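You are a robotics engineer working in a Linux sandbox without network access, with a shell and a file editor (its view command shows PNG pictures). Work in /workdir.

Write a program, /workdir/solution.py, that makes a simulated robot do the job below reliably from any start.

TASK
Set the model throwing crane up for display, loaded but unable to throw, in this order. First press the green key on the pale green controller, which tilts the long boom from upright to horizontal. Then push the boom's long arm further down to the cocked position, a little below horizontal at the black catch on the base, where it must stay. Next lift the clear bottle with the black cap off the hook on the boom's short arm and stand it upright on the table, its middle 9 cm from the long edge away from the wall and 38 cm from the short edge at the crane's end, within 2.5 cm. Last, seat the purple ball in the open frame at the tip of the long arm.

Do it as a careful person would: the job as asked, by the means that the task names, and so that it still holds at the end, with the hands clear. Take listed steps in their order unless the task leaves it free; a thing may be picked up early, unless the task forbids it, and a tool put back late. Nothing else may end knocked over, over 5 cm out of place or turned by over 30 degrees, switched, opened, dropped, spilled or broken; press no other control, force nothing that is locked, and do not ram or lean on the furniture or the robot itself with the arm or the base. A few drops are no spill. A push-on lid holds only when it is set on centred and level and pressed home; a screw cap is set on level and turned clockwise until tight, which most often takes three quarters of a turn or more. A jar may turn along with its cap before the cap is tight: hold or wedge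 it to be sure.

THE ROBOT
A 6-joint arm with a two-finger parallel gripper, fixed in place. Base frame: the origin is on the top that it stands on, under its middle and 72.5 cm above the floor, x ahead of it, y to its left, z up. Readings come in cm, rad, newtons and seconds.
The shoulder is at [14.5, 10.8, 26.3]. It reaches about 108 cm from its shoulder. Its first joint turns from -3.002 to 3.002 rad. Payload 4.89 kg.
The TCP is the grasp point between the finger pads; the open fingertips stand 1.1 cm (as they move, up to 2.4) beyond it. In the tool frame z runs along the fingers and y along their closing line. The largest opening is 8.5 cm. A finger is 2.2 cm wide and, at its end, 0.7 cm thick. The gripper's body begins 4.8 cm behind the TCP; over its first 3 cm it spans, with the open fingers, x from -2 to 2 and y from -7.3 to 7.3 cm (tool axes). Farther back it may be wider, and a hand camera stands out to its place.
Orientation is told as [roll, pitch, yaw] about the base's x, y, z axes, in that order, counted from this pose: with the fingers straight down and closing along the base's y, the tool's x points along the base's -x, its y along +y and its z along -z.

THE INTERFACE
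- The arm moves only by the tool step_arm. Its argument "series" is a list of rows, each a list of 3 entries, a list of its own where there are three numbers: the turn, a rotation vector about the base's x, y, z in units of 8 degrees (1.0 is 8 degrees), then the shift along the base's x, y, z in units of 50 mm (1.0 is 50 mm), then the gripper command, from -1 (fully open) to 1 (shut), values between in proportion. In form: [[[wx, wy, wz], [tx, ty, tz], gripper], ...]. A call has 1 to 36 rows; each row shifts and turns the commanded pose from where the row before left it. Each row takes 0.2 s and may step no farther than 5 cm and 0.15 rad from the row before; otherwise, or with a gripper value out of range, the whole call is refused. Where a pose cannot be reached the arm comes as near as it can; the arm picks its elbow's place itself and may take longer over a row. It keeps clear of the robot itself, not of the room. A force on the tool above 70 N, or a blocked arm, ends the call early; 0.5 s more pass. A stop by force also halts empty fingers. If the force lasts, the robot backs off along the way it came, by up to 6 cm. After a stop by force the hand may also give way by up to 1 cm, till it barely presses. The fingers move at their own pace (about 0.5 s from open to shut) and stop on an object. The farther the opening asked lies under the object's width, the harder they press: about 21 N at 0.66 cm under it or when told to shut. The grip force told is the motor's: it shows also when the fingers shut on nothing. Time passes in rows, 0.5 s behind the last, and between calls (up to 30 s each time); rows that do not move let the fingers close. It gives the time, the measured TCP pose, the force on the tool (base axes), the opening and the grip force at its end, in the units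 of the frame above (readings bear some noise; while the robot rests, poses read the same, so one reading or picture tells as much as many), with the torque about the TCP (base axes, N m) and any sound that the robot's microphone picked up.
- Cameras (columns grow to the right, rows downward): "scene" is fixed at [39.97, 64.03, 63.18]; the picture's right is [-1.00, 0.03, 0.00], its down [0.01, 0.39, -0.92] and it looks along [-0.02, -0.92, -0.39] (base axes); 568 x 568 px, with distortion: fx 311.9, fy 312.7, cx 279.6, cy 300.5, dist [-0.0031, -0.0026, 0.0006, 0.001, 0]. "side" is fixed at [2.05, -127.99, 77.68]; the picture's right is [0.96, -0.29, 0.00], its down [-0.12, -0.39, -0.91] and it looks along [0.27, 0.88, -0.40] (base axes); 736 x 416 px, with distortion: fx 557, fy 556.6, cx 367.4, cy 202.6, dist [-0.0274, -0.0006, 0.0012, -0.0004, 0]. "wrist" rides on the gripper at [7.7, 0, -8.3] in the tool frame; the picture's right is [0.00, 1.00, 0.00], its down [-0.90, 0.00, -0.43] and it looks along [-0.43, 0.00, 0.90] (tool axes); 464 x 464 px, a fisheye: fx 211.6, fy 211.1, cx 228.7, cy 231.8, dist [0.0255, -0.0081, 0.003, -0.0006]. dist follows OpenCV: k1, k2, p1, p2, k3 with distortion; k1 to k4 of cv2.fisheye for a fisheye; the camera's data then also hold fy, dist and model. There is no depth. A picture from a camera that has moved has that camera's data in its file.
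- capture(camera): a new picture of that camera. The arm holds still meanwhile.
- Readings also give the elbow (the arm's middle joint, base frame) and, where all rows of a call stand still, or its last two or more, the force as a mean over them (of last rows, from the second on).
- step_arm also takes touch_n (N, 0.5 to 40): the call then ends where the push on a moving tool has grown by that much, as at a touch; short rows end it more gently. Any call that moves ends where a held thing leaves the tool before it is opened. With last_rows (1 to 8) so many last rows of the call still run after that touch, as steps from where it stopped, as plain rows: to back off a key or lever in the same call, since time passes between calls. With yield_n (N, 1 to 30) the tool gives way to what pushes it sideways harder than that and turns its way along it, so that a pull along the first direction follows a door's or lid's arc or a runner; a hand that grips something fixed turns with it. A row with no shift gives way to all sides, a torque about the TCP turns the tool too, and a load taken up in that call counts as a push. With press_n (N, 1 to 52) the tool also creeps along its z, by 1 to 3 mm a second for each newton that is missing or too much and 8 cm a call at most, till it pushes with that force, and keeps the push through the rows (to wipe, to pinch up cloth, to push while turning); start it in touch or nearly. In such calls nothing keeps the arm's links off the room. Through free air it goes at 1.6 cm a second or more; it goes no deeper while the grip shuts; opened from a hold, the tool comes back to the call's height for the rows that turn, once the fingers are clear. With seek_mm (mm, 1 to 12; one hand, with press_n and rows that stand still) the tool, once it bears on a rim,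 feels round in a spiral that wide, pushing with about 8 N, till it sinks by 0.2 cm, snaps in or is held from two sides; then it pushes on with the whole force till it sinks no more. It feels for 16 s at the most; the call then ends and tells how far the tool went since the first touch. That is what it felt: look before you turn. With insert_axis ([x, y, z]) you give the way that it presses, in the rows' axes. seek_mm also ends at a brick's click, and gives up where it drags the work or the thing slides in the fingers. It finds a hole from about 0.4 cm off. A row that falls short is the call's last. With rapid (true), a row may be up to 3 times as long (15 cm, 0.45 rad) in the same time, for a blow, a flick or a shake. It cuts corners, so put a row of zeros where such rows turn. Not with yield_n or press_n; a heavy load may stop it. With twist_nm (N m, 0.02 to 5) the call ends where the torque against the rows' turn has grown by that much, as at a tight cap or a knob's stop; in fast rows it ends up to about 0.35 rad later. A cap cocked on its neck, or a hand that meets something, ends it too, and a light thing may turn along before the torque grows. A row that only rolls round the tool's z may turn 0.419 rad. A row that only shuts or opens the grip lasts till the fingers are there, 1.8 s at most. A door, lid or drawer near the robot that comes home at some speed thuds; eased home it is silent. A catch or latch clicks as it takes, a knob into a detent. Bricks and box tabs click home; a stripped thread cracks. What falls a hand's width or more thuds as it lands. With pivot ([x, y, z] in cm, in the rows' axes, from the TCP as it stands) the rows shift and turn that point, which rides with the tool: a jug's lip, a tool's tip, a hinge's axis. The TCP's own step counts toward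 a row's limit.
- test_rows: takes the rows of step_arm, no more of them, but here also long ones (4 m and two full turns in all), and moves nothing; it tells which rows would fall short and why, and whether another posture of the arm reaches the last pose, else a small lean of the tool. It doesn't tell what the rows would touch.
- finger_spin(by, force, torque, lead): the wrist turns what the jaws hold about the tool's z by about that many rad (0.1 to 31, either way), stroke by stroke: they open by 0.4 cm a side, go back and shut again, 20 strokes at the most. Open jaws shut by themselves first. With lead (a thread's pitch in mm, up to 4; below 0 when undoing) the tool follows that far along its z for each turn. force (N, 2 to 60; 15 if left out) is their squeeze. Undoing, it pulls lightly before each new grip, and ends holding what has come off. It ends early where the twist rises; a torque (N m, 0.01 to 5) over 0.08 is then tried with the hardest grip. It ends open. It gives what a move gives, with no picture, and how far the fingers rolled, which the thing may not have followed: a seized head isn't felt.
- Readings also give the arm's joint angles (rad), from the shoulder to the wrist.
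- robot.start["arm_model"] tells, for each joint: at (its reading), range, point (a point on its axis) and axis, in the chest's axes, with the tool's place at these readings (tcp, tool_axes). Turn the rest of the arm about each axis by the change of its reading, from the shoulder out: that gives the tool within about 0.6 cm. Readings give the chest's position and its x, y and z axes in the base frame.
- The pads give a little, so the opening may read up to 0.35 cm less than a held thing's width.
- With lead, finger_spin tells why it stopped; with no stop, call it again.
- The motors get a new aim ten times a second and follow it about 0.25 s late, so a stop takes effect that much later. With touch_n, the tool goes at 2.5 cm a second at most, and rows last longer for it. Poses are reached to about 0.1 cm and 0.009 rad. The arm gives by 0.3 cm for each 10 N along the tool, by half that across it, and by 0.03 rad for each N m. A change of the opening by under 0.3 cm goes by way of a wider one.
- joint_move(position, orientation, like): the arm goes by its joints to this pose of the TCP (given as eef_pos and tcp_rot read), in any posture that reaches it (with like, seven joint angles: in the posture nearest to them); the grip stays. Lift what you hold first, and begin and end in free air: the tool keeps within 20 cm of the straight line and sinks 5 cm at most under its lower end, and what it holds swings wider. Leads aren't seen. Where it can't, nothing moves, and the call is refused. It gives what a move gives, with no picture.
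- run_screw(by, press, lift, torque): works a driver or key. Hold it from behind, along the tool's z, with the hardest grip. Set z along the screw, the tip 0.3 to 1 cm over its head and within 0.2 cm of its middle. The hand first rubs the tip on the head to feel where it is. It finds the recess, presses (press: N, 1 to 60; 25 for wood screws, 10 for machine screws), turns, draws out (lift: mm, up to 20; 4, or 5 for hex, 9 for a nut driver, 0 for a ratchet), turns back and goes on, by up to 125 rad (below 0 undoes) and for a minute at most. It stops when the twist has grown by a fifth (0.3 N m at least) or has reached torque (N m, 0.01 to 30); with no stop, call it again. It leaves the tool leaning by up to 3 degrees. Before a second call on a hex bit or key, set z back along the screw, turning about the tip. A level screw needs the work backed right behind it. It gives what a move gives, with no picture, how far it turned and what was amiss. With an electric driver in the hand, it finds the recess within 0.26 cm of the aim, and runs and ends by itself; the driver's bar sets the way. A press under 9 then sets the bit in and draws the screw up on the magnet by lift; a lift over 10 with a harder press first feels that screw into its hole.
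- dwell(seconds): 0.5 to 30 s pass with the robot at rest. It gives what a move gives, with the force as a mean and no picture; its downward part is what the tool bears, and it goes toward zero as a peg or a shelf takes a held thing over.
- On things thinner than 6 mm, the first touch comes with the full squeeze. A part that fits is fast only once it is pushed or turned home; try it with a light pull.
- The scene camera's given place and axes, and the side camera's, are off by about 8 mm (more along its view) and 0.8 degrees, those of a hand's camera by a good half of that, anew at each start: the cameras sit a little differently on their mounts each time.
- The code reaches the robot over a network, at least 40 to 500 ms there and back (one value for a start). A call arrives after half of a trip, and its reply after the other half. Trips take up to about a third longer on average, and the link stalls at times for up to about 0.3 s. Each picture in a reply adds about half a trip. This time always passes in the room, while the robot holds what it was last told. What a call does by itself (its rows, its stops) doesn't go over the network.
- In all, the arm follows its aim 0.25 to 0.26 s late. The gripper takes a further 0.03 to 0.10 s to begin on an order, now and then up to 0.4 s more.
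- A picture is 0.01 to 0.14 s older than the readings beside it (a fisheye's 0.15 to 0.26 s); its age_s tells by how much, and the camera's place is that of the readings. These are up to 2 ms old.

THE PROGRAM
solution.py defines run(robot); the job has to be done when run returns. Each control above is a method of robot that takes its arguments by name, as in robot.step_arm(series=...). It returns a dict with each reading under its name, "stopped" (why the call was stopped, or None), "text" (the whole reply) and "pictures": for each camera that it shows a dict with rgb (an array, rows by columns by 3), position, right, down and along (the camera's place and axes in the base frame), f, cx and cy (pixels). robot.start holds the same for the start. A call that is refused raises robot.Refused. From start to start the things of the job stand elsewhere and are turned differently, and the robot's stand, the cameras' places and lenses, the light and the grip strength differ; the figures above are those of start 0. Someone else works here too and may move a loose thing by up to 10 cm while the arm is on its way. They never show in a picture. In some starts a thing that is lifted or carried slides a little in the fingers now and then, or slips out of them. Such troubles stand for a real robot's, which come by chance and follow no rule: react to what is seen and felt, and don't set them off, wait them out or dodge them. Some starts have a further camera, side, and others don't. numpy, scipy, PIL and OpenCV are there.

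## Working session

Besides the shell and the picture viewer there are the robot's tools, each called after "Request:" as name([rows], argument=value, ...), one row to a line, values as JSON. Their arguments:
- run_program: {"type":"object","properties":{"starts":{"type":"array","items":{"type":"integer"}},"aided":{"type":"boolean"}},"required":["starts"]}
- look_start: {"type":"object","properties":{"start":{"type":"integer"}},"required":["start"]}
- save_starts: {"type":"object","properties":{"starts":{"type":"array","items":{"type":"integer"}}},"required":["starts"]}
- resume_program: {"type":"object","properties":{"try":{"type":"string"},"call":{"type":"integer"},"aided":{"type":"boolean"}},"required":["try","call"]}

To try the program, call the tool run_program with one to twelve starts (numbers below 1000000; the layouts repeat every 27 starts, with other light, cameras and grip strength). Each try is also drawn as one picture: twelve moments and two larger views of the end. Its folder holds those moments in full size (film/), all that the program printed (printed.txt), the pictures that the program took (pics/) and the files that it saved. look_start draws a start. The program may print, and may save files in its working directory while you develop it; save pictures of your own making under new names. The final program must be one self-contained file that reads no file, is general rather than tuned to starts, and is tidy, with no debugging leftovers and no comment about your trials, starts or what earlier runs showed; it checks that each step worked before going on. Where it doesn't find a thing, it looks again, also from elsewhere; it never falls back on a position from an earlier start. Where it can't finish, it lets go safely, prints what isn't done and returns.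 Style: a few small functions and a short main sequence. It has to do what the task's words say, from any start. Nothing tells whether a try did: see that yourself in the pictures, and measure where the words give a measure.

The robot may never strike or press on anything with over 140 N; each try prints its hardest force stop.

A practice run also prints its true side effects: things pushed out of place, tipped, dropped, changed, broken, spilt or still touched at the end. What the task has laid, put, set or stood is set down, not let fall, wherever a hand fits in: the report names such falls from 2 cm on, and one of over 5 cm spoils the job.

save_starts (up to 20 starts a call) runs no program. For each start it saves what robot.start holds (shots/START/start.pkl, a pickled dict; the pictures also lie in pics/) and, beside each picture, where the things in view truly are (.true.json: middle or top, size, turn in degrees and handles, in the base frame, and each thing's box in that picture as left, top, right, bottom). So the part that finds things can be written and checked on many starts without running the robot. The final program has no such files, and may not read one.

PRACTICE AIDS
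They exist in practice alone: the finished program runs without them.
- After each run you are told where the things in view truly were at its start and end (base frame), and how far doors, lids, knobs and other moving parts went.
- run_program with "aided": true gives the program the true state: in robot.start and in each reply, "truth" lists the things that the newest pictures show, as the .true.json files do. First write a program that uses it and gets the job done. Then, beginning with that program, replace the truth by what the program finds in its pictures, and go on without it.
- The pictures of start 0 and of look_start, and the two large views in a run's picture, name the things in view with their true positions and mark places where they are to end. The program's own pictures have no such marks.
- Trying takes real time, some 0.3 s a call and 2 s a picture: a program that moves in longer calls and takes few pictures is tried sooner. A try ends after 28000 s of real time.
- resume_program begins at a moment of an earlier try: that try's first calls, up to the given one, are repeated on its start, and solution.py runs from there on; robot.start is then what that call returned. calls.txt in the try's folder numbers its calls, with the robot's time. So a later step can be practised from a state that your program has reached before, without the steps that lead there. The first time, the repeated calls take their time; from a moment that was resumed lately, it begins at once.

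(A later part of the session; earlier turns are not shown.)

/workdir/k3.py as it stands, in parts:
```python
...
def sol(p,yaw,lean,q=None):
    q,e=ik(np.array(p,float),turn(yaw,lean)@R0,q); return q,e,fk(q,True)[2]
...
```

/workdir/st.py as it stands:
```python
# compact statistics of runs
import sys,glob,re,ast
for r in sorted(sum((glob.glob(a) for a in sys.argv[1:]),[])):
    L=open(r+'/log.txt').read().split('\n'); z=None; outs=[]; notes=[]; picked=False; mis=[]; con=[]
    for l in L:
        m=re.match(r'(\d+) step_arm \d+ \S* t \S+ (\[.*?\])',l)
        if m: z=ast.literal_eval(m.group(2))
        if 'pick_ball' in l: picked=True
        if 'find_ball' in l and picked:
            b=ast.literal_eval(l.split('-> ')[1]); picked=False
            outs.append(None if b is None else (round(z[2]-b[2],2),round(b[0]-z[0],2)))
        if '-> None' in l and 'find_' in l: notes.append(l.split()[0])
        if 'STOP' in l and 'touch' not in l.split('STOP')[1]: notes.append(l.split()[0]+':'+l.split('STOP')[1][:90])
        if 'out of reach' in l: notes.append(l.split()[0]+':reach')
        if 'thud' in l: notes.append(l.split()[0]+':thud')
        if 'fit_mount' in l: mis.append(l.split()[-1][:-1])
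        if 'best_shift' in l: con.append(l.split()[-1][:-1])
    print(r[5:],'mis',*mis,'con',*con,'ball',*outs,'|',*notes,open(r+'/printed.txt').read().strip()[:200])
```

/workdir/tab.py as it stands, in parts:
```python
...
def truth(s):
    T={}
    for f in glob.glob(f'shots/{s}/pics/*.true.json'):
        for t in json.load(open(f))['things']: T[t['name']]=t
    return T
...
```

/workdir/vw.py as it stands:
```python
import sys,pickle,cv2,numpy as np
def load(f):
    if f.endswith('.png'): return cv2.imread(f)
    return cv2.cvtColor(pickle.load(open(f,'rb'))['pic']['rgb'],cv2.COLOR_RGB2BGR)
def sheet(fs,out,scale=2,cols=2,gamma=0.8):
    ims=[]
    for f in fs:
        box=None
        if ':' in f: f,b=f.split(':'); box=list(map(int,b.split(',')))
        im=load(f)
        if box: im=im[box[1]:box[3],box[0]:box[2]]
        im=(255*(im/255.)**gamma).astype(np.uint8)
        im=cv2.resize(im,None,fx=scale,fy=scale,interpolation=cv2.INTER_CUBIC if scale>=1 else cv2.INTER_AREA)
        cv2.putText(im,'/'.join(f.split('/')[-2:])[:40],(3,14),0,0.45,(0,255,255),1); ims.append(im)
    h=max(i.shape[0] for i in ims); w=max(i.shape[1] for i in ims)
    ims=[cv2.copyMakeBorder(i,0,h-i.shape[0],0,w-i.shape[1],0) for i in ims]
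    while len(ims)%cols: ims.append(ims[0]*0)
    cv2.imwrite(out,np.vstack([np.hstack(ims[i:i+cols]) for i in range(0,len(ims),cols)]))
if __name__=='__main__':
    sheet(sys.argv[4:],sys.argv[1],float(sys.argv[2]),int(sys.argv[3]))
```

Request:
run_program(starts=[12,13,14,15,16,17,18,19,20,21,22,25])

```text
start 12: the program ran to its end; ended at 193 s after 76 calls; force stops 0; side effects: none; picture: runs/017_start12/film.png
truly, at the start (base frame, cm): long boom middle [56.3, -28.9, 25.2], turned to -0.0 degrees (shut 0.0, open 54.0); drinking bottle middle [80.2, -28.9, -8.6], turned 90.0 degrees; grey table middle [21.3, 53.8, -36.2], turned 90.0 degrees; plastic ball middle [48.7, -9.5, 2.6], turned 18.0 degrees; boom ball frame top [27.8, -29.0, 50.4], turned -180.0 degrees; winch string middle [37.5, -28.9, 22.1]; angle sensor cable middle [51.4, -19.3, 8.6]; winch motor pinion middle [43.6, -25.1, 5.0], turned to 0.0 degrees (shut 0.0, open 360.0); winch crank middle [39.7, -29.1, 4.8], turned to 0.0 degrees (shut 0.0, open 360.0)
truly, at the end (base frame, cm): level key middle [36.7, -12.3, 4.5], slid to -0.0 (shut 0.0, open 0.2); long boom middle [54.2, -28.9, 14.8], turned to 59.0 degrees (shut 0.0, open 54.0); drinking bottle middle [51.4, 0.9, 12.9], turned 92.0 degrees; grey table middle [21.3, 53.8, -36.2], turned 90.0 degrees; plastic ball middle [17.0, -29.0, 5.2], turned 152.0 degrees; boom ball frame top [17.8, -29.0, 3.4], turned -180.0 degrees; plastic ball middle [3.4, -28.9, 12.2], turned -9.0 degrees; plastic ball middle [4.5, -29.2, 7.1], turned 85.0 degrees; ball gate middle [7.1, -29.0, 5.6], turned to 0.0 degrees (shut 0.0, open 95.0); ball cart middle [3.0, -29.6, 10.9], turned 94.0 degrees; boom catch middle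 [32.1, -26.6, 6.2], turned to -0.0 degrees (shut 0.0, open 20.0); cart front wheel middle [10.6, -34.5, 1.1], turned to -0.0 degrees (shut 0.0, open 360.0); cart front wheel middle [9.8, -23.8, 1.1], turned to -0.1 degrees (shut 0.0, open 360.0); cart wheel middle [0.0, -36.6, 2.8], turned to -0.0 degrees (shut 0.0, open 360.0); cart wheel middle [-1.0, -23.2, 2.8], turned to -0.0 degrees (shut 0.0, open 360.0); winch string middle [37.1, -29.1, 4.4]
truly, parts that move: long boom turns from 0 (shut) to 54 (open) degrees: -0 at the start, -0 to 59 on the way, 59 at the end; winch motor pinion turns from 0 (shut) to 360 (open) degrees: 0 at the start, 0 to 1059.5 on the way, 1059.5 at the end; winch crank turns from 0 (shut) to 360 (open) degrees: 0 at the start, 0 to 706.3 on the way, 706.3 at the end; boom catch turns from 0 (shut) to 20 (open) degrees: -0 at the start, -0 to -0 on the way, -0 at the end; level key slides from 0 (shut) to 2 (open) mm: -0 at the start, -0 to 1.6 on the way, -0 at the end; throw key slides from 0 (shut) to 2 (open) mm: -0 at the start, -0 to -0 on the way, -0 at the end; arm key slides from 0 (shut) to 2 (open) mm: -0 at the start, -0 to -0 on the way, -0 at the end; up key slides from 0 (shut) to 2 (open) mm: -0 at the start, -0 to -0 on the way, -0 at the end

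start 13: the program ran to its end; ended at 171 s after 76 calls; force stops 0; side effects: none; picture: runs/017_start13/film.png
truly, at the start (base frame, cm): level key middle [31.7, -12.3, 4.5], slid to -0.0 (shut 0.0, open 0.2); long boom middle [51.3, -28.9, 25.2], turned to -0.0 degrees (shut 0.0, open 54.0); drinking bottle middle [75.2, -28.9, -8.6], turned 90.0 degrees; grey table middle [16.2, 53.8, -36.2], turned 90.0 degrees; plastic ball middle [46.9, -11.2, 2.6], turned 56.0 degrees; boom ball frame top [22.8, -29.0, 50.4], turned -180.0 degrees; winch string middle [32.5, -29.0, 22.1]; angle sensor cable middle [46.3, -19.3, 8.6]
truly, at the end (base frame, cm): level key middle [31.7, -12.3, 4.5], slid to -0.0 (shut 0.0, open 0.2); long boom middle [49.2, -28.9, 14.8], turned to 59.0 degrees (shut 0.0, open 54.0); drinking bottle middle [46.5, 1.0, 12.9], turned 90.0 degrees; grey table middle [16.2, 53.8, -36.2], turned 90.0 degrees; plastic ball middle [11.9, -29.0, 5.2], turned 12.0 degrees; boom ball frame top [12.8, -29.0, 3.4], turned -180.0 degrees; plastic ball middle [-1.6, -28.9, 12.2], turned -9.0 degrees; plastic ball middle [-0.5, -29.2, 7.1], turned 85.0 degrees; ball gate middle [2.1, -29.0, 5.6], turned to 0.0 degrees (shut 0.0, open 95.0); ball cart middle [-2.0, -29.6, 10.9], turned 94.0 degrees; boom catch middle [27.1, -26.5, 6.2], turned to -0.0 degrees (shut 0.0, open 20.0); cart front wheel middle [5.5, -34.5, 1.1], turned to -0.0 degrees (shut 0.0, open 360.0); cart front wheel middle [4.8, -23.8, 1.1], turned to -0.1 degrees (shut 0.0, open 360.0); cart wheel middle [-5.0, -36.6, 2.8], turned to -0.0 degrees (shut 0.0, open 360.0); winch string middle [32.0, -28.8, 4.4]; controller power key middle [29.4, -15.6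, 4.5], slid to -0.0 (shut 0.0, open 0.2)
truly, parts that move: level key slides from 0 (shut) to 2 (open) mm: -0 at the start, -0 to 1.7 on the way, -0 at the end; long boom turns from 0 (shut) to 54 (open) degrees: -0 at the start, -0 to 59 on the way, 59 at the end; winch motor pinion turns from 0 (shut) to 360 (open) degrees: 0 at the start, 0 to 1059.4 on the way, 1059.4 at the end; boom catch turns from 0 (shut) to 20 (open) degrees: -0 at the start, -0 to -0 on the way, -0 at the end; winch crank turns from 0 (shut) to 360 (open) degrees: 0 at the start, 0 to 706.3 on the way, 706.3 at the end; throw key slides from 0 (shut) to 2 (open) mm: -0 at the start, -0 to -0 on the way, -0 at the end; arm key slides from 0 (shut) to 2 (open) mm: -0 at the start, -0 to -0 on the way, -0 at the end; up key slides from 0 (shut) to 2 (open) mm: -0 at the start, -0 to -0 on the way, -0 at the end

start 14: the program ran to its end; ended at 182 s after 76 calls; force stops 0; side effects: none; picture: runs/017_start14/film.png
truly, at the start (base frame, cm): long boom middle [51.5, -28.9, 25.2], turned to -0.0 degrees (shut 0.0, open 54.0); drinking bottle middle [75.3, -29.0, -8.6], turned 90.0 degrees; grey table middle [16.4, 53.8, -36.2], turned 90.0 degrees; plastic ball middle [48.6, -12.6, 2.6], turned -3.0 degrees; boom ball frame top [22.9, -29.0, 50.4], turned -180.0 degrees; winch string middle [32.6, -29.0, 22.1]
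truly, at the end (base frame, cm): level key middle [31.9, -12.3, 4.5], slid to -0.0 (shut 0.0, open 0.2); long boom middle [49.3, -28.9, 14.8], turned to 59.0 degrees (shut 0.0, open 54.0); drinking bottle middle [46.7, 1.0, 12.9], turned 90.0 degrees; grey table middle [16.4, 53.8, -36.2], turned 90.0 degrees; plastic ball middle [12.1, -29.0, 5.2], turned -63.0 degrees; boom ball frame top [12.9, -29.0, 3.4], turned -180.0 degrees; plastic ball middle [-1.5, -28.9, 12.2], turned -9.0 degrees; plastic ball middle [-0.4, -29.2, 7.1], turned 85.0 degrees; ball gate middle [2.2, -29.0, 5.6], turned to 0.0 degrees (shut 0.0, open 95.0); boom catch middle [27.2, -26.5, 6.2], turned to -0.0 degrees (shut 0.0, open 20.0); ball cart middle [-1.8, -29.6, 10.9], turned 94.0 degrees; cart front wheel middle [5.7, -34.5, 1.1], turned to -0.0 degrees (shut 0.0, open 360.0); cart front wheel middle [4.9, -23.8, 1.1], turned to -0.1 degrees (shut 0.0, open 360.0); winch string middle [32.1, -28.9, 4.4]; cart wheel middle [-4.9, -36.6, 2.8], turned to -0.0 degrees (shut 0.0, open 360.0); cart wheel middle [-5.8, -23.2, 2.8], turned to -0.0 degrees (shut 0.0, open 360.0)
truly, parts that move: long boom turns from 0 (shut) to 54 (open) degrees: -0 at the start, -0 to 59 on the way, 59 at the end; winch motor pinion turns from 0 (shut) to 360 (open) degrees: 0 at the start, 0 to 1059.4 on the way, 1059.4 at the end; boom catch turns from 0 (shut) to 20 (open) degrees: -0 at the start, -0 to -0 on the way, -0 at the end; winch crank turns from 0 (shut) to 360 (open) degrees: 0 at the start, 0 to 706.3 on the way, 706.3 at the end; level key slides from 0 (shut) to 2 (open) mm: -0 at the start, -0 to 1.7 on the way, -0 at the end; throw key slides from 0 (shut) to 2 (open) mm: -0 at the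 start, -0 to -0 on the way, -0 at the end; arm key slides from 0 (shut) to 2 (open) mm: -0 at the start, -0 to -0 on the way, -0 at the end; up key slides from 0 (shut) to 2 (open) mm: -0 at the start, -0 to -0 on the way, -0 at the end

start 15: the program ran to its end; ended at 460 s after 178 calls; force stops 0; side effects: none; picture: runs/017_start15/film.png
truly, at the start (base frame, cm): level key middle [36.9, -12.3, 4.5], slid to -0.0 (shut 0.0, open 0.2); long boom middle [56.5, -28.9, 25.2], turned to -0.0 degrees (shut 0.0, open 54.0); drinking bottle middle [80.3, -28.9, -8.6], turned 90.0 degrees; grey table middle [21.4, 53.8, -36.2], turned 90.0 degrees; plastic ball middle [49.1, -9.8, 2.6], turned 94.0 degrees; boom ball frame top [27.9, -29.0, 50.4], turned -180.0 degrees; winch string middle [37.6, -29.0, 22.1]
truly, at the end (base frame, cm): level key middle [36.9, -12.3, 4.5], slid to -0.0 (shut 0.0, open 0.2); long boom middle [54.3, -28.9, 14.8], turned to 59.0 degrees (shut 0.0, open 54.0); drinking bottle middle [51.5, 0.8, 12.9], turned 91.0 degrees; grey table middle [21.4, 53.8, -36.2], turned 90.0 degrees; plastic ball middle [17.1, -29.0, 5.2], turned -147.0 degrees; boom ball frame top [17.9, -29.0, 3.4], turned -180.0 degrees; plastic ball middle [3.5, -28.9, 12.2], turned -9.0 degrees; plastic ball middle [4.6, -29.2, 7.1], turned 85.0 degrees; ball gate middle [7.2, -29.0, 5.6], turned to 0.0 degrees (shut 0.0, open 95.0); ball cart middle [3.2, -29.6, 10.9], turned 94.0 degrees; boom catch middle [32.2, -26.5, 6.2], turned to -0.0 degrees (shut 0.0, open 20.0); cart front wheel middle [10.7, -34.5, 1.1], turned to -0.0 degrees (shut 0.0, open 360.0); cart front wheel middle [9.9, -23.8, 1.1], turned to -0.1 degrees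 (shut 0.0, open 360.0); cart wheel middle [0.1, -36.6, 2.8], turned to -0.0 degrees (shut 0.0, open 360.0); winch string middle [37.1, -28.8, 4.4]; controller power key middle [34.5, -15.7, 4.5], slid to -0.0 (shut 0.0, open 0.2)
truly, parts that move: level key slides from 0 (shut) to 2 (open) mm: -0 at the start, -0 to 1.7 on the way, -0 at the end; long boom turns from 0 (shut) to 54 (open) degrees: -0 at the start, -0 to 59 on the way, 59 at the end; throw key slides from 0 (shut) to 2 (open) mm: -0 at the start, -0 to -0 on the way, -0 at the end; arm key slides from 0 (shut) to 2 (open) mm: -0 at the start, -0 to -0 on the way, -0 at the end; up key slides from 0 (shut) to 2 (open) mm: -0 at the start, -0 to -0 on the way, -0 at the end; winch motor pinion turns from 0 (shut) to 360 (open) degrees: 0 at the start, 0 to 1059.4 on the way, 1059.4 at the end; boom catch turns from 0 (shut) to 20 (open) degrees: -0 at the start, -0 to -0 on the way, -0 at the end; winch crank turns from 0 (shut) to 360 (open) degrees: 0 at the start, 0 to 706.3 on the way, 706.3 at the end

start 16: the program ran to its end; ended at 197 s after 76 calls; force stops 0; side effects: none; picture: runs/017_start16/film.png
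truly, at the start (base frame, cm): level key middle [31.7, -12.3, 4.5], slid to -0.0 (shut 0.0, open 0.2); long boom middle [51.3, -28.9, 25.2], turned to -0.0 degrees (shut 0.0, open 54.0); drinking bottle middle [75.2, -28.9, -8.6], turned 90.0 degrees; grey table middle [16.2, 53.8, -36.2], turned 90.0 degrees; plastic ball middle [49.4, -11.3, 2.6], turned 58.0 degrees; boom ball frame top [22.8, -29.0, 50.4], turned -180.0 degrees
truly, at the end (base frame, cm): level key middle [31.7, -12.3, 4.5], slid to -0.0 (shut 0.0, open 0.2); long boom middle [49.2, -28.9, 14.8], turned to 59.0 degrees (shut 0.0, open 54.0); drinking bottle middle [46.7, 1.0, 12.9], turned 90.0 degrees; grey table middle [16.2, 53.8, -36.2], turned 90.0 degrees; plastic ball middle [11.9, -29.0, 5.2], turned 13.0 degrees; boom ball frame top [12.8, -29.0, 3.4], turned -180.0 degrees; plastic ball middle [-1.6, -28.9, 12.2], turned -9.0 degrees; plastic ball middle [-0.5, -29.2, 7.1], turned 85.0 degrees; ball gate middle [2.1, -29.0, 5.6], turned to 0.0 degrees (shut 0.0, open 95.0); ball cart middle [-2.0, -29.6, 10.9], turned 94.0 degrees; boom catch middle [27.1, -26.5, 6.2], turned to -0.0 degrees (shut 0.0, open 20.0); cart front wheel middle [5.5, -34.5, 1.1], turned to -0.0 degrees (shut 0.0, open 360.0); cart front wheel middle [4.8, -23.8, 1.1], turned to -0.1 degrees (shut 0.0, open 360.0); cart lamp key middle [-7.6, -30.0, 7.1], slid to -0.0 (shut 0.0, open 0.2); winch string middle [32.0, -28.8, 4.4]; cart wheel middle [-5.0, -36.6, 2.8], turned to -0.0 degrees (shut 0.0, open 360.0)
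truly, parts that move: level key slides from 0 (shut) to 2 (open) mm: -0 at the start, -0 to 1.7 on the way, -0 at the end; long boom turns from 0 (shut) to 54 (open) degrees: -0 at the start, -0 to 59 on the way, 59 at the end; winch motor pinion turns from 0 (shut) to 360 (open) degrees: 0 at the start, 0 to 1059.5 on the way, 1059.5 at the end; boom catch turns from 0 (shut) to 20 (open) degrees: -0 at the start, -0 to -0 on the way, -0 at the end; winch crank turns from 0 (shut) to 360 (open) degrees: 0 at the start, 0 to 706.3 on the way, 706.3 at the end; throw key slides from 0 (shut) to 2 (open) mm: -0 at the start, -0 to -0 on the way, -0 at the end; arm key slides from 0 (shut) to 2 (open) mm: -0 at the start, -0 to -0 on the way, -0 at the end; up key slides from 0 (shut) to 2 (open) mm: -0 at the start, -0 to -0 on the way, -0 at the end

start 17: the program ran to its end; ended at 176 s after 76 calls; force stops 0; side effects: none; picture: runs/017_start17/film.png
truly, at the start (base frame, cm): long boom middle [51.5, -28.9, 25.2], turned to -0.0 degrees (shut 0.0, open 54.0); drinking bottle middle [75.3, -29.0, -8.6], turned 90.0 degrees; grey table middle [16.4, 53.8, -36.2], turned 90.0 degrees; plastic ball middle [51.1, -10.0, 2.6], turned 90.0 degrees; boom ball frame top [22.9, -29.0, 50.4], turned -180.0 degrees; winch string middle [32.6, -29.0, 22.1]
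truly, at the end (base frame, cm): level key middle [31.9, -12.3, 4.5], slid to -0.0 (shut 0.0, open 0.2); long boom middle [49.3, -28.9, 14.8], turned to 59.0 degrees (shut 0.0, open 54.0); drinking bottle middle [46.8, 0.6, 12.9], turned 90.0 degrees; grey table middle [16.4, 53.8, -36.2], turned 90.0 degrees; plastic ball middle [12.1, -29.0, 5.2], turned 30.0 degrees; boom ball frame top [12.9, -29.0, 3.4], turned -180.0 degrees; plastic ball middle [-1.5, -28.9, 12.2], turned -9.0 degrees; plastic ball middle [-0.4, -29.2, 7.1], turned 85.0 degrees; ball gate middle [2.2, -29.0, 5.6], turned to 0.0 degrees (shut 0.0, open 95.0); boom catch middle [27.2, -26.6, 6.2], turned to -0.0 degrees (shut 0.0, open 20.0); ball cart middle [-1.8, -29.6, 10.9], turned 94.0 degrees; cart front wheel middle [5.7, -34.5, 1.1], turned to -0.0 degrees (shut 0.0, open 360.0); cart front wheel middle [4.9, -23.8, 1.1], turned to -0.1 degrees (shut 0.0, open 360.0); winch string middle [32.2, -29.1, 4.5]; cart wheel middle [-4.9, -36.6, 2.8], turned to -0.0 degrees (shut 0.0, open 360.0); cart wheel middle [-5.8, -23.2, 2.8], turned to -0.0 degrees (shut 0.0, open 360.0)
truly, parts that move: long boom turns from 0 (shut) to 54 (open) degrees: -0 at the start, -0 to 59 on the way, 59 at the end; throw key slides from 0 (shut) to 2 (open) mm: -0 at the start, -0 to -0 on the way, -0 at the end; winch motor pinion turns from 0 (shut) to 360 (open) degrees: 0 at the start, 0 to 1059.5 on the way, 1059.5 at the end; boom catch turns from 0 (shut) to 20 (open) degrees: -0 at the start, -0 to -0 on the way, -0 at the end; winch crank turns from 0 (shut) to 360 (open) degrees: 0 at the start, 0 to 706.3 on the way, 706.3 at the end; level key slides from 0 (shut) to 2 (open) mm: -0 at the start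, -0 to 1.5 on the way, -0 at the end; arm key slides from 0 (shut) to 2 (open) mm: -0 at the start, -0 to -0 on the way, -0 at the end; up key slides from 0 (shut) to 2 (open) mm: -0 at the start, -0 to -0 on the way, -0 at the end

start 18: the program ran to its end; ended at 173 s after 76 calls; force stops 0; side effects: none; picture: runs/017_start18/film.png
truly, at the start (base frame, cm): level key middle [36.7, -12.3, 4.5], slid to -0.0 (shut 0.0, open 0.2); long boom middle [56.3, -28.9, 25.2], turned to -0.0 degrees (shut 0.0, open 54.0); drinking bottle middle [80.2, -28.9, -8.6], turned 90.0 degrees; grey table middle [21.3, 53.8, -36.2], turned 90.0 degrees; plastic ball middle [51.3, -7.7, 2.6], turned 80.0 degrees; boom ball frame top [27.8, -29.0, 50.4], turned -180.0 degrees; winch string middle [37.5, -28.9, 22.1]
truly, at the end (base frame, cm): level key middle [36.7, -12.3, 4.5], slid to -0.0 (shut 0.0, open 0.2); long boom middle [54.2, -28.9, 14.8], turned to 59.0 degrees (shut 0.0, open 54.0); drinking bottle middle [51.3, 1.0, 12.9], turned 90.0 degrees; grey table middle [21.3, 53.8, -36.2], turned 90.0 degrees; plastic ball middle [17.0, -29.1, 5.2], turned -133.0 degrees; boom ball frame top [17.8, -29.1, 3.4], turned -180.0 degrees; plastic ball middle [3.4, -28.9, 12.2], turned -9.0 degrees; ball gate middle [7.1, -29.0, 5.6], turned to 0.0 degrees (shut 0.0, open 95.0); plastic ball middle [4.5, -29.2, 7.1], turned 85.0 degrees; boom catch middle [32.1, -26.6, 6.2], turned to -0.0 degrees (shut 0.0, open 20.0); ball cart middle [3.0, -29.6, 10.9], turned 94.0 degrees; cart front wheel middle [10.6, -34.5, 1.1], turned to -0.0 degrees (shut 0.0, open 360.0); cart front wheel middle [9.8, -23.8, 1.1], turned to -0.1 degrees (shut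 0.0, open 360.0); winch string middle [37.0, -28.9, 4.4]; cart wheel middle [0.0, -36.6, 2.8], turned to -0.0 degrees (shut 0.0, open 360.0); controller power key middle [34.4, -15.6, 4.5], slid to -0.0 (shut 0.0, open 0.2)
truly, parts that move: level key slides from 0 (shut) to 2 (open) mm: -0 at the start, -0 to 1.5 on the way, -0 at the end; long boom turns from 0 (shut) to 54 (open) degrees: -0 at the start, -0 to 59 on the way, 59 at the end; throw key slides from 0 (shut) to 2 (open) mm: -0 at the start, -0 to -0 on the way, -0 at the end; arm key slides from 0 (shut) to 2 (open) mm: -0 at the start, -0 to -0 on the way, -0 at the end; up key slides from 0 (shut) to 2 (open) mm: -0 at the start, -0 to -0 on the way, -0 at the end; controller power key slides from 0 (shut) to 2 (open) mm: -0 at the start, -0 to -0 on the way, -0 at the end; winch motor pinion turns from 0 (shut) to 360 (open) degrees: 0 at the start, 0 to 1059.5 on the way, 1059.5 at the end; boom catch turns from 0 (shut) to 20 (open) degrees: -0 at the start, -0 to -0 on the way, -0 at the end

start 19: the program ran to its end; ended at 183 s after 65 calls; force stops 0; side effects: none; picture: runs/017_start19/film.png
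truly, at the start (base frame, cm): level key middle [31.7, -12.3, 4.5], slid to -0.0 (shut 0.0, open 0.2); long boom middle [51.3, -28.9, 25.2], turned to -0.0 degrees (shut 0.0, open 54.0); drinking bottle middle [75.2, -28.9, -8.6], turned 90.0 degrees; grey table middle [16.2, 53.8, -36.2], turned 90.0 degrees; plastic ball middle [46.9, 13.0, 2.6], turned -67.0 degrees; boom ball frame top [22.8, -29.0, 50.4], turned -180.0 degrees; angle sensor cable middle [46.3, -19.3, 8.6]; winch string middle [32.5, -29.0, 22.1]
truly, at the end (base frame, cm): level key middle [31.7, -12.3, 4.5], slid to -0.0 (shut 0.0, open 0.2); long boom middle [49.2, -28.9, 14.8], turned to 59.0 degrees (shut 0.0, open 54.0); drinking bottle middle [46.2, 1.4, 12.9], turned 91.0 degrees; grey table middle [16.2, 53.8, -36.2], turned 90.0 degrees; plastic ball middle [46.9, 13.0, 2.6], turned -67.0 degrees; boom ball frame top [12.8, -29.0, 3.4], turned -180.0 degrees; bottle cap middle [46.9, 1.4, 19.5], turned 91.0 degrees; throw key middle [30.3, -7.2, 4.5], slid to -0.0 (shut 0.0, open 0.2); arm key middle [31.0, -9.7, 4.5], slid to -0.0 (shut 0.0, open 0.2); printer front flap middle [22.8, 47.6, 21.0], turned to -0.0 degrees (shut 0.0, open 88.0); crane controller middle [30.2, -11.2, 2.2], turned 106.0 degrees; up key middle [32.4, -14.8, 4.5], slid to -0.0 (shut 0.0, open 0.2); angle sensor cable middle [46.3, -19.3, 8.6]; controller power key middle [29.4, -15.6, 4.5], slid to -0.0 (shut 0.0, open 0.2); catch motor cable middle [20.5, -9.2, 0.6]; winch motor cable middle [41.3, -20.0, 2.0]
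truly, parts that move: level key slides from 0 (shut) to 2 (open) mm: -0 at the start, -0 to 1.6 on the way, -0 at the end; long boom turns from 0 (shut) to 54 (open) degrees: -0 at the start, -0 to 59 on the way, 59 at the end; throw key slides from 0 (shut) to 2 (open) mm: -0 at the start, -0 to -0 on the way, -0 at the end; arm key slides from 0 (shut) to 2 (open) mm: -0 at the start, -0 to -0 on the way, -0 at the end; up key slides from 0 (shut) to 2 (open) mm: -0 at the start, -0 to -0 on the way, -0 at the end; controller power key slides from 0 (shut) to 2 (open) mm: -0 at the start, -0 to -0 on the way, -0 at the end; winch motor pinion turns from 0 (shut) to 360 (open) degrees: 0 at the start, 0 to 1059.5 on the way, 1059.5 at the end; boom catch turns from 0 (shut) to 20 (open) degrees: -0 at the start, -0 to -0 on the way, -0 at the end
Stopped: the arm did not get through (stopped in row 11: the arm was blocked (forearm on something outside); the commanded pose is now the measured one). Not done: seat the ball.

start 20: the program ran to its end; ended at 187 s after 77 calls; force stops 0; side effects: none; picture: runs/017_start20/film.png
truly, at the start (base frame, cm): long boom middle [51.3, -28.9, 25.2], turned to -0.0 degrees (shut 0.0, open 54.0); drinking bottle middle [75.2, -29.0, -8.6], turned 90.0 degrees; grey table middle [16.3, 53.8, -36.2], turned 90.0 degrees; plastic ball middle [44.6, -7.8, 2.6], turned -106.0 degrees; boom ball frame top [22.8, -29.0, 50.4], turned -180.0 degrees; winch string middle [32.4, -29.0, 22.1]; angle sensor cable middle [46.3, -19.3, 8.6]
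truly, at the end (base frame, cm): level key middle [31.7, -12.3, 4.5], slid to -0.0 (shut 0.0, open 0.2); long boom middle [49.1, -28.9, 14.8], turned to 59.0 degrees (shut 0.0, open 54.0); drinking bottle middle [46.6, 1.0, 12.9], turned 90.0 degrees; grey table middle [16.3, 53.8, -36.2], turned 90.0 degrees; plastic ball middle [11.9, -29.0, 5.2], turned 36.0 degrees; boom ball frame top [12.8, -29.0, 3.4], turned -180.0 degrees; plastic ball middle [-1.6, -28.9, 12.2], turned -9.0 degrees; plastic ball middle [-0.5, -29.2, 7.1], turned 85.0 degrees; ball gate middle [2.1, -29.0, 5.6], turned to 0.0 degrees (shut 0.0, open 95.0); boom catch middle [27.1, -26.5, 6.2], turned to -0.0 degrees (shut 0.0, open 20.0); ball cart middle [-2.0, -29.6, 10.9], turned 94.0 degrees; cart front wheel middle [5.5, -34.5, 1.1], turned to -0.0 degrees (shut 0.0, open 360.0); cart front wheel middle [4.8, -23.8, 1.1], turned to -0.1 degrees (shut 0.0, open 360.0); winch string middle [32.0, -28.9, 4.4]; cart wheel middle [-5.1, -36.6, 2.8], turned to -0.0 degrees (shut 0.0, open 360.0); cart wheel middle [-6.0, -23.2, 2.8], turned to -0.0 degrees (shut 0.0, open 360.0)
truly, parts that move: long boom turns from 0 (shut) to 54 (open) degrees: -0 at the start, -0 to 59 on the way, 59 at the end; winch motor pinion turns from 0 (shut) to 360 (open) degrees: 0 at the start, 0 to 1059.5 on the way, 1059.5 at the end; boom catch turns from 0 (shut) to 20 (open) degrees: -0 at the start, -0 to -0 on the way, -0 at the end; winch crank turns from 0 (shut) to 360 (open) degrees: 0 at the start, 0 to 706.3 on the way, 706.3 at the end; level key slides from 0 (shut) to 2 (open) mm: -0 at the start, -0 to 1.7 on the way, -0 at the end; throw key slides from 0 (shut) to 2 (open) mm: -0 at the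 start, -0 to -0 on the way, -0 at the end; arm key slides from 0 (shut) to 2 (open) mm: -0 at the start, -0 to -0 on the way, -0 at the end; up key slides from 0 (shut) to 2 (open) mm: -0 at the start, -0 to -0 on the way, -0 at the end

start 21: the program ran to its end; ended at 246 s after 92 calls; force stops 0; side effects: none; picture: runs/017_start21/film.png
truly, at the start (base frame, cm): long boom middle [56.3, -28.9, 25.2], turned to -0.0 degrees (shut 0.0, open 54.0); drinking bottle middle [80.2, -28.9, -8.6], turned 90.0 degrees; grey table middle [21.3, 53.8, -36.2], turned 90.0 degrees; plastic ball middle [50.4, -8.4, 2.6], turned 90.0 degrees; boom ball frame top [27.8, -29.0, 50.4], turned -180.0 degrees
truly, at the end (base frame, cm): level key middle [36.7, -12.3, 4.5], slid to -0.0 (shut 0.0, open 0.2); long boom middle [54.2, -28.9, 14.8], turned to 59.0 degrees (shut 0.0, open 54.0); drinking bottle middle [51.6, 0.6, 12.9], turned 91.0 degrees; grey table middle [21.3, 53.8, -36.2], turned 90.0 degrees; plastic ball middle [16.9, -29.0, 5.2], turned -134.0 degrees; boom ball frame top [17.8, -29.0, 3.4], turned -180.0 degrees; plastic ball middle [3.4, -28.9, 12.2], turned -9.0 degrees; plastic ball middle [4.5, -29.2, 7.1], turned 85.0 degrees; ball gate middle [7.1, -29.0, 5.6], turned to 0.0 degrees (shut 0.0, open 95.0); ball cart middle [3.0, -29.6, 10.9], turned 94.0 degrees; boom catch middle [32.1, -26.5, 6.2], turned to -0.0 degrees (shut 0.0, open 20.0); cart front wheel middle [10.6, -34.5, 1.1], turned to -0.0 degrees (shut 0.0, open 360.0); cart front wheel middle [9.8, -23.8, 1.1], turned to -0.1 degrees (shut 0.0, open 360.0); cart wheel middle [0.0, -36.6, 2.8], turned to -0.0 degrees (shut 0.0, open 360.0); winch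 string middle [37.0, -28.8, 4.4]; controller power key middle [34.4, -15.6, 4.5], slid to -0.0 (shut 0.0, open 0.2)
truly, parts that move: long boom turns from 0 (shut) to 54 (open) degrees: -0 at the start, -0 to 59 on the way, 59 at the end; throw key slides from 0 (shut) to 2 (open) mm: -0 at the start, -0 to -0 on the way, -0 at the end; winch motor pinion turns from 0 (shut) to 360 (open) degrees: 0 at the start, 0 to 1059.5 on the way, 1059.5 at the end; boom catch turns from 0 (shut) to 20 (open) degrees: -0 at the start, -0 to -0 on the way, -0 at the end; winch crank turns from 0 (shut) to 360 (open) degrees: 0 at the start, 0 to 706.3 on the way, 706.3 at the end; level key slides from 0 (shut) to 2 (open) mm: -0 at the start, -0 to 1.6 on the way, -0 at the end; arm key slides from 0 (shut) to 2 (open) mm: -0 at the start, -0 to -0 on the way, -0 at the end; up key slides from 0 (shut) to 2 (open) mm: -0 at the start, -0 to -0 on the way, -0 at the end

start 22: the program ran to its end; ended at 381 s after 136 calls; force stops 0; side effects: none; picture: runs/017_start22/film.png
truly, at the start (base frame, cm): level key middle [36.7, -12.3, 4.5], slid to -0.0 (shut 0.0, open 0.2); long boom middle [56.3, -28.9, 25.2], turned to -0.0 degrees (shut 0.0, open 54.0); drinking bottle middle [80.2, -28.9, -8.6], turned 90.0 degrees; grey table middle [21.3, 53.8, -36.2], turned 90.0 degrees; plastic ball middle [56.9, -11.5, 2.6], turned 87.0 degrees; boom ball frame top [27.8, -29.0, 50.4], turned -180.0 degrees; winch string middle [37.5, -29.0, 22.1]
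truly, at the end (base frame, cm): level key middle [36.7, -12.3, 4.5], slid to -0.0 (shut 0.0, open 0.2); long boom middle [54.2, -28.9, 14.8], turned to 59.0 degrees (shut 0.0, open 54.0); drinking bottle middle [51.3, 1.0, 12.9], turned 90.0 degrees; grey table middle [21.3, 53.8, -36.2], turned 90.0 degrees; plastic ball middle [16.9, -29.0, 5.2], turned 75.0 degrees; boom ball frame top [17.8, -29.0, 3.4], turned -180.0 degrees; plastic ball middle [3.4, -28.9, 12.2], turned -9.0 degrees; plastic ball middle [4.5, -29.2, 7.1], turned 85.0 degrees; ball gate middle [7.1, -29.0, 5.6], turned to 0.0 degrees (shut 0.0, open 95.0); ball cart middle [3.0, -29.6, 10.9], turned 94.0 degrees; boom catch middle [32.1, -26.5, 6.2], turned to -0.0 degrees (shut 0.0, open 20.0); cart front wheel middle [10.5, -34.5, 1.1], turned to -0.0 degrees (shut 0.0, open 360.0); cart front wheel middle [9.8, -23.8, 1.1], turned to -0.1 degrees (shut 0.0, open 360.0); cart lamp key middle [-2.6, -30.0, 7.1], slid to -0.0 (shut 0.0, open 0.2); winch string middle [37.0, -28.8, 4.4]; cart wheel middle [0.0, -36.6, 2.8], turned to -0.0 degrees (shut 0.0, open 360.0)
truly, parts that move: level key slides from 0 (shut) to 2 (open) mm: -0 at the start, -0 to 1.7 on the way, -0 at the end; long boom turns from 0 (shut) to 54 (open) degrees: -0 at the start, -0 to 59 on the way, 59 at the end; arm key slides from 0 (shut) to 2 (open) mm: -0 at the start, -0 to -0 on the way, -0 at the end; up key slides from 0 (shut) to 2 (open) mm: -0 at the start, -0 to -0 on the way, -0 at the end; controller power key slides from 0 (shut) to 2 (open) mm: -0 at the start, -0 to -0 on the way, -0 at the end; winch motor pinion turns from 0 (shut) to 360 (open) degrees: 0 at the start, 0 to 1059.3 on the way,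 1059.3 at the end; boom catch turns from 0 (shut) to 20 (open) degrees: -0 at the start, -0 to -0 on the way, -0 at the end; throw key slides from 0 (shut) to 2 (open) mm: -0 at the start, -0 to -0 on the way, -0 at the end

start 25: the program ran to its end; ended at 186 s after 77 calls; force stops 0; side effects: none; picture: runs/017_start25/film.png
truly, at the start (base frame, cm): long boom middle [51.5, -28.9, 25.2], turned to -0.0 degrees (shut 0.0, open 54.0); drinking bottle middle [75.3, -29.0, -8.6], turned 90.0 degrees; grey table middle [16.4, 53.8, -36.2], turned 90.0 degrees; plastic ball middle [44.9, 14.5, 2.6], turned -118.0 degrees; boom ball frame top [22.9, -29.0, 50.4], turned -180.0 degrees; winch string middle [32.6, -29.0, 22.1]; boom catch middle [27.2, -26.5, 6.2], turned to -0.0 degrees (shut 0.0, open 20.0)
truly, at the end (base frame, cm): level key middle [31.9, -12.3, 4.5], slid to -0.0 (shut 0.0, open 0.2); long boom middle [49.3, -28.9, 14.8], turned to 59.0 degrees (shut 0.0, open 54.0); drinking bottle middle [46.7, 0.9, 12.9], turned 91.0 degrees; grey table middle [16.4, 53.8, -36.2], turned 90.0 degrees; plastic ball middle [12.1, -29.0, 5.2], turned 96.0 degrees; boom ball frame top [12.9, -29.0, 3.4], turned -180.0 degrees; plastic ball middle [-1.5, -28.9, 12.2], turned -9.0 degrees; plastic ball middle [-0.4, -29.2, 7.1], turned 85.0 degrees; ball gate middle [2.2, -29.0, 5.6], turned to 0.0 degrees (shut 0.0, open 95.0); boom catch middle [27.2, -26.5, 6.2], turned to -0.0 degrees (shut 0.0, open 20.0); ball cart middle [-1.8, -29.6, 10.9], turned 94.0 degrees; cart front wheel middle [5.7, -34.5, 1.1], turned to -0.0 degrees (shut 0.0, open 360.0); cart front wheel middle [4.9, -23.8, 1.1], turned to -0.1 degrees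 (shut 0.0, open 360.0); cart lamp key middle [-7.5, -30.0, 7.1], slid to -0.0 (shut 0.0, open 0.2); winch string middle [32.2, -28.9, 4.4]; cart wheel middle [-4.9, -36.6, 2.8], turned to -0.0 degrees (shut 0.0, open 360.0)
truly, parts that move: long boom turns from 0 (shut) to 54 (open) degrees: -0 at the start, -0 to 59 on the way, 59 at the end; boom catch turns from 0 (shut) to 20 (open) degrees: -0 at the start, -0 to -0 on the way, -0 at the end; winch motor pinion turns from 0 (shut) to 360 (open) degrees: 0 at the start, 0 to 1059.5 on the way, 1059.5 at the end; winch crank turns from 0 (shut) to 360 (open) degrees: 0 at the start, 0 to 706.3 on the way, 706.3 at the end; level key slides from 0 (shut) to 2 (open) mm: -0 at the start, -0 to 1.7 on the way, -0 at the end; throw key slides from 0 (shut) to 2 (open) mm: -0 at the start, -0 to -0 on the way, -0 at the end; arm key slides from 0 (shut) to 2 (open) mm: -0 at the start, -0 to -0 on the way, -0 at the end; up key slides from 0 (shut) to 2 (open) mm: -0 at the start, -0 to -0 on the way, -0 at the end
```

```bash
cd /workdir; python3 st.py 'runs/017*'
```

```text
017_start12 mis 0.14 con 0.43 0.34 0.69 ball (1.05, 0.11) | 
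017_start13 mis 0.14 con 0.45 0.42 0.66 ball (0.94, -0.11) | 
017_start14 mis 0.15 con 0.52 0.47 0.80 ball (0.82, -0.1) | 
017_start15 mis 0.14 con 0.42 0.36 0.61 ball (0.33, -0.23) (0.36, -0.16) (0.14, 0.08) (-0.18, 0.01) (0.03, 0.12) (0.21, 0.09) (0.84, -0.05) | 
017_start16 mis 0.13 con 0.48 0.38 0.79 ball (1.02, 0.0) | 
017_start17 mis 0.15 con 0.48 0.41 0.80 ball (0.42, -0.03) | 
017_start18 mis 0.14 con 0.52 0.42 0.76 ball (0.5, -0.14) | 
017_start19 mis 0.14 con 0.44 0.38 0.72 ball | find_ball 63: row 11: the arm was blocked (forearm on something outside)  Stopped: the arm did not get through (stopped in row 11: the arm was blocked (forearm on something outside); the commanded pose is now the measured one). Not done: seat the ball.
017_start20 mis 0.16 con 0.41 0.38 0.81 ball (0.64, 0.14) | 
017_start21 mis 0.18 con 0.45 0.40 0.74 ball (0.36, 0.07) (0.64, 0.23) | 
017_start22 mis 0.14 con 0.51 0.42 0.71 ball (0.32, -0.01) (0.11, 0.01) (0.3, 0.02) (0.39, -0.12) (0.76, 0.08) | 
017_start25 mis 0.17 con 0.47 0.37 0.70 ball (0.92, -0.06) | 
```

```bash
cd /workdir && sed -n '/find_frame/,$p' runs/017_start19/log.txt | cut -c1-200; echo; sed -n '/find_frame/,$p' runs/017_start25/log.txt | cut -c1-130 | head -12; ls runs/017_start19/film; cat kin.py | head -40; cat k3.py | head -30
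```

```text
  find_frame -> [12.74, -28.96, 3.33]
59 step_arm 29  t 167.8 [53.47, -8.87, 38.14] [0, 0, 0] F [0.6, 0.2, 0.2] w 8.53  
60 capture
  find_ball -> None
61 step_arm 9  t 171.2 [53.78, 13.15, 37.99] [0, 0, 0] F [0.1, 0.3, 0.0] w 8.53  
62 capture
  find_ball -> [46.91, 13.04, 2.6]
63 step_arm 11  t 175.9 [43.33, 16.16, 14.75] [1, -30, -45] F [-0.1, -0.2, 0.3] w 8.53 STOP row 11: the arm was blocked (forearm on something outside) 
64 step_arm 3  t 177.4 [43.33, 16.16, 14.75] [1, -30, -45] F [-0.6, -1.0, 1.6] w 8.53  
65 step_arm 4 10 t 182.6 [43.51, 16.05, 25.01] [1, -30, -45] F [1.2, 0.1, 0.9] w 8.53  

  find_frame -> [12.82, -28.97, 3.28]
59 step_arm 29  t 148.3 [53.87, -8.65, 38.14] [0, 0, 0] F [0.2, 0.9, -0.6] w 8.51  
60 capture
  find_ball -> [44.93, 14.72, 2.6]
61 step_arm 15  t 152.5 [42.86, 15.82, 15.23] [0, -10, -30] F [0.1, -0.2, 0.1] w 8.51  
62 capture
  find_ball -> [44.98, 14.53, 2.6]
63 step_arm 3  t 153.9 [44.08, 15.21, 9.54] [0, -10, -30] F [0.2, 0.5, 0.1] w 8.51  
64 step_arm 14 5 t 157.3 [44.73, 14.74, 3.48] [0, -10, -30] F [-0.3, 0.2, 0.3] w 8.51  
65 step_arm 3  t 159.2 [44.72, 14.7, 3.53] [0, -10, -30] F [0.1, -0.3, 2.7] w 5.15  
66 step_arm 9  t 161.7 [42.81, 15.54, 15.08] [0, -10, -30] F [-0.4, -0.5, -0.2] w 5.15  
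  pick_ball -> None
00_0s.png
01_17s.png
02_30s.png
03_54s.png
04_64s.png
05_77s.png
06_91s.png
07_102s.png
08_120s.png
09_144s.png
10_168s.png
11_183s.png
import pickle,numpy as np
from scipy.spatial.transform import Rotation as Rot
from scipy.optimize import least_squares
from lib import *
M=pickle.load(open('/workdir/shots/0/start.pkl','rb'))['arm_model']
IDX=[0,1,3,4,5,6]
AT=np.array(M['at'])[IDX]; P=np.array(M['point'])[IDX]+[0,0,26.3]; A=np.array(M['axis'])[IDX]; A/=np.linalg.norm(A,axis=1)[:,None]
RG=np.array(M['range'])[IDX]
def fk(q,pts=False):
    R=np.eye(3); t=np.zeros(3); out=[]
    for i in range(6):
        out.append(R@P[i]+t)
        Ri=Rot.from_rotvec(A[i]*(q[i]-AT[i])).as_matrix()
        t=R@(P[i]-Ri@P[i])+t; R=R@Ri
    p=R@(np.array(M['tcp'])+[0,0,26.3])+t; Rt=R@np.array(M['tool_axes']).T
    return (p,Rt,np.array(out)) if pts else (p,Rt)
def ik(p,R,q0=None):
    q0=AT if q0 is None else q0
    def f(q):
        a,b=fk(q); return np.r_[a-p,20*Rot.from_matrix(b@R.T).as_rotvec()]
    r=least_squares(f,q0); return r.x,np.abs(r.fun).max()
def path(ps,q=None,n=8):
    q=AT if q is None else q
    for p,R in ps:
        p0,R0=fk(q); w=Rot.from_matrix(R@R0.T).as_rotvec(); qs=[]
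        for t in np.linspace(0,1,n)[1:]:
            q,e=ik(p0+t*(np.array(p)-p0),Rot.from_rotvec(w*t).as_matrix()@R0,q); qs.append(q)
        _,_,pts=fk(q,True)
        print(np.round(p,1),'q',np.round(q,2),'e %.2f'%e,'margin %.2f'%min((np.array(qs)-RG[:,0]).min(),(RG[:,1]-np.array(qs)).min()),'elb',np.round(pts[2]),'w1',np.round(pts[3]),'w2',np.round(pts[4]),'w3',np.round(pts[5]))
    return q
def aim(head,dip,roll=0):
    h,d=np.radians([head,dip]); z=[np.cos(h)*np.cos(d),np.sin(h)*np.cos(d),-np.sin(d)]
    R=axes(z,[np.cos(h)*np.sin(d),np.sin(h)*np.sin(d),np.cos(d)])
    return R@Rot.from_euler('z',roll,degrees=True).as_matrix()
if __name__=='__main__':
    print(fk([-0.937,0.089,2.758,2.848,1.569,-0.932]))
    for head in(-30,-45,-60,-75,-90):
      for dip in (0,20,40):
        print(head,dip); path([([70,-10,30],rpy()),([82,-29,16],aim(head,dip)),([47,1,20],aim(head,dip))])
import re,sys,numpy as np
from kin import fk,ik,AT,M,P,A
from main import turn
from lib import rpy
np.set_printoptions(precision=1,suppress=True,linewidth=200)
R0=rpy()
def sol(p,yaw,lean,q=None):
    q,e=ik(np.array(p,float),turn(yaw,lean)@R0,q); return q,e,fk(q,True)[2]
if __name__=='__main__':
    print(P,A,AT,np.array(M['range']))
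    for name,p,yaw,lean in(('11 fore',(30.45,-6.18,32.9),-133,-1),('11 upper',(36.15,22.44,37.66),-40,0),('6 upper',(29.65,-5.73,32.77),-107,-11),('6 blocked',(32.86,7.09,32.99),-107,0)):
        q,e,pts=sol(p,yaw,lean); print(name,np.round(q,2).tolist(),'elbow',pts[2],'sh',pts[1])
    for l in open(sys.argv[1]):
        m=re.match(r'(\d+) step_arm.*? t [\d.]+ (\[.*?\]) (\[.*?\])',l)
        if m:
            p=eval(m[2]); r=eval(m[3]); q,e,pts=sol(p,r[2] if r[2]<170 else r[2]-360,r[1]); print(m[1],p,r,'elbow',pts[2],np.round(q,2).tolist())
```

```bash
cd /workdir && cat > t16.py <<'E'
from k3 import *
q,e,pts=sol((43.33,16.16,14.75),-45,-30); print(q,e); print(pts)
from tab import truth
for st in (6,19,25,11):
    T=truth(st); print(st,[(k,T[k].get('centre') or T[k].get('top'),T[k].get('size')) for k in T if 'printer' in k])
E
python3 t16.py; python3 vw.py v/a.png 1.3 2 runs/017_start19/film/11_183s.png runs/017_start19/v062.pkl
```

```text
[0.3 0.2 2.5 2.9 2.  1.1] 1.8118839761882555e-13
[[ 6.   0.  26.3]
 [ 1.3 13.  26.3]
 [13.   3.3 68.1]
 [30.   9.5 33.3]
 [25.6 21.4 33.3]
 [38.3 21.2 27.1]]
6 []
19 []
25 []
11 []
```

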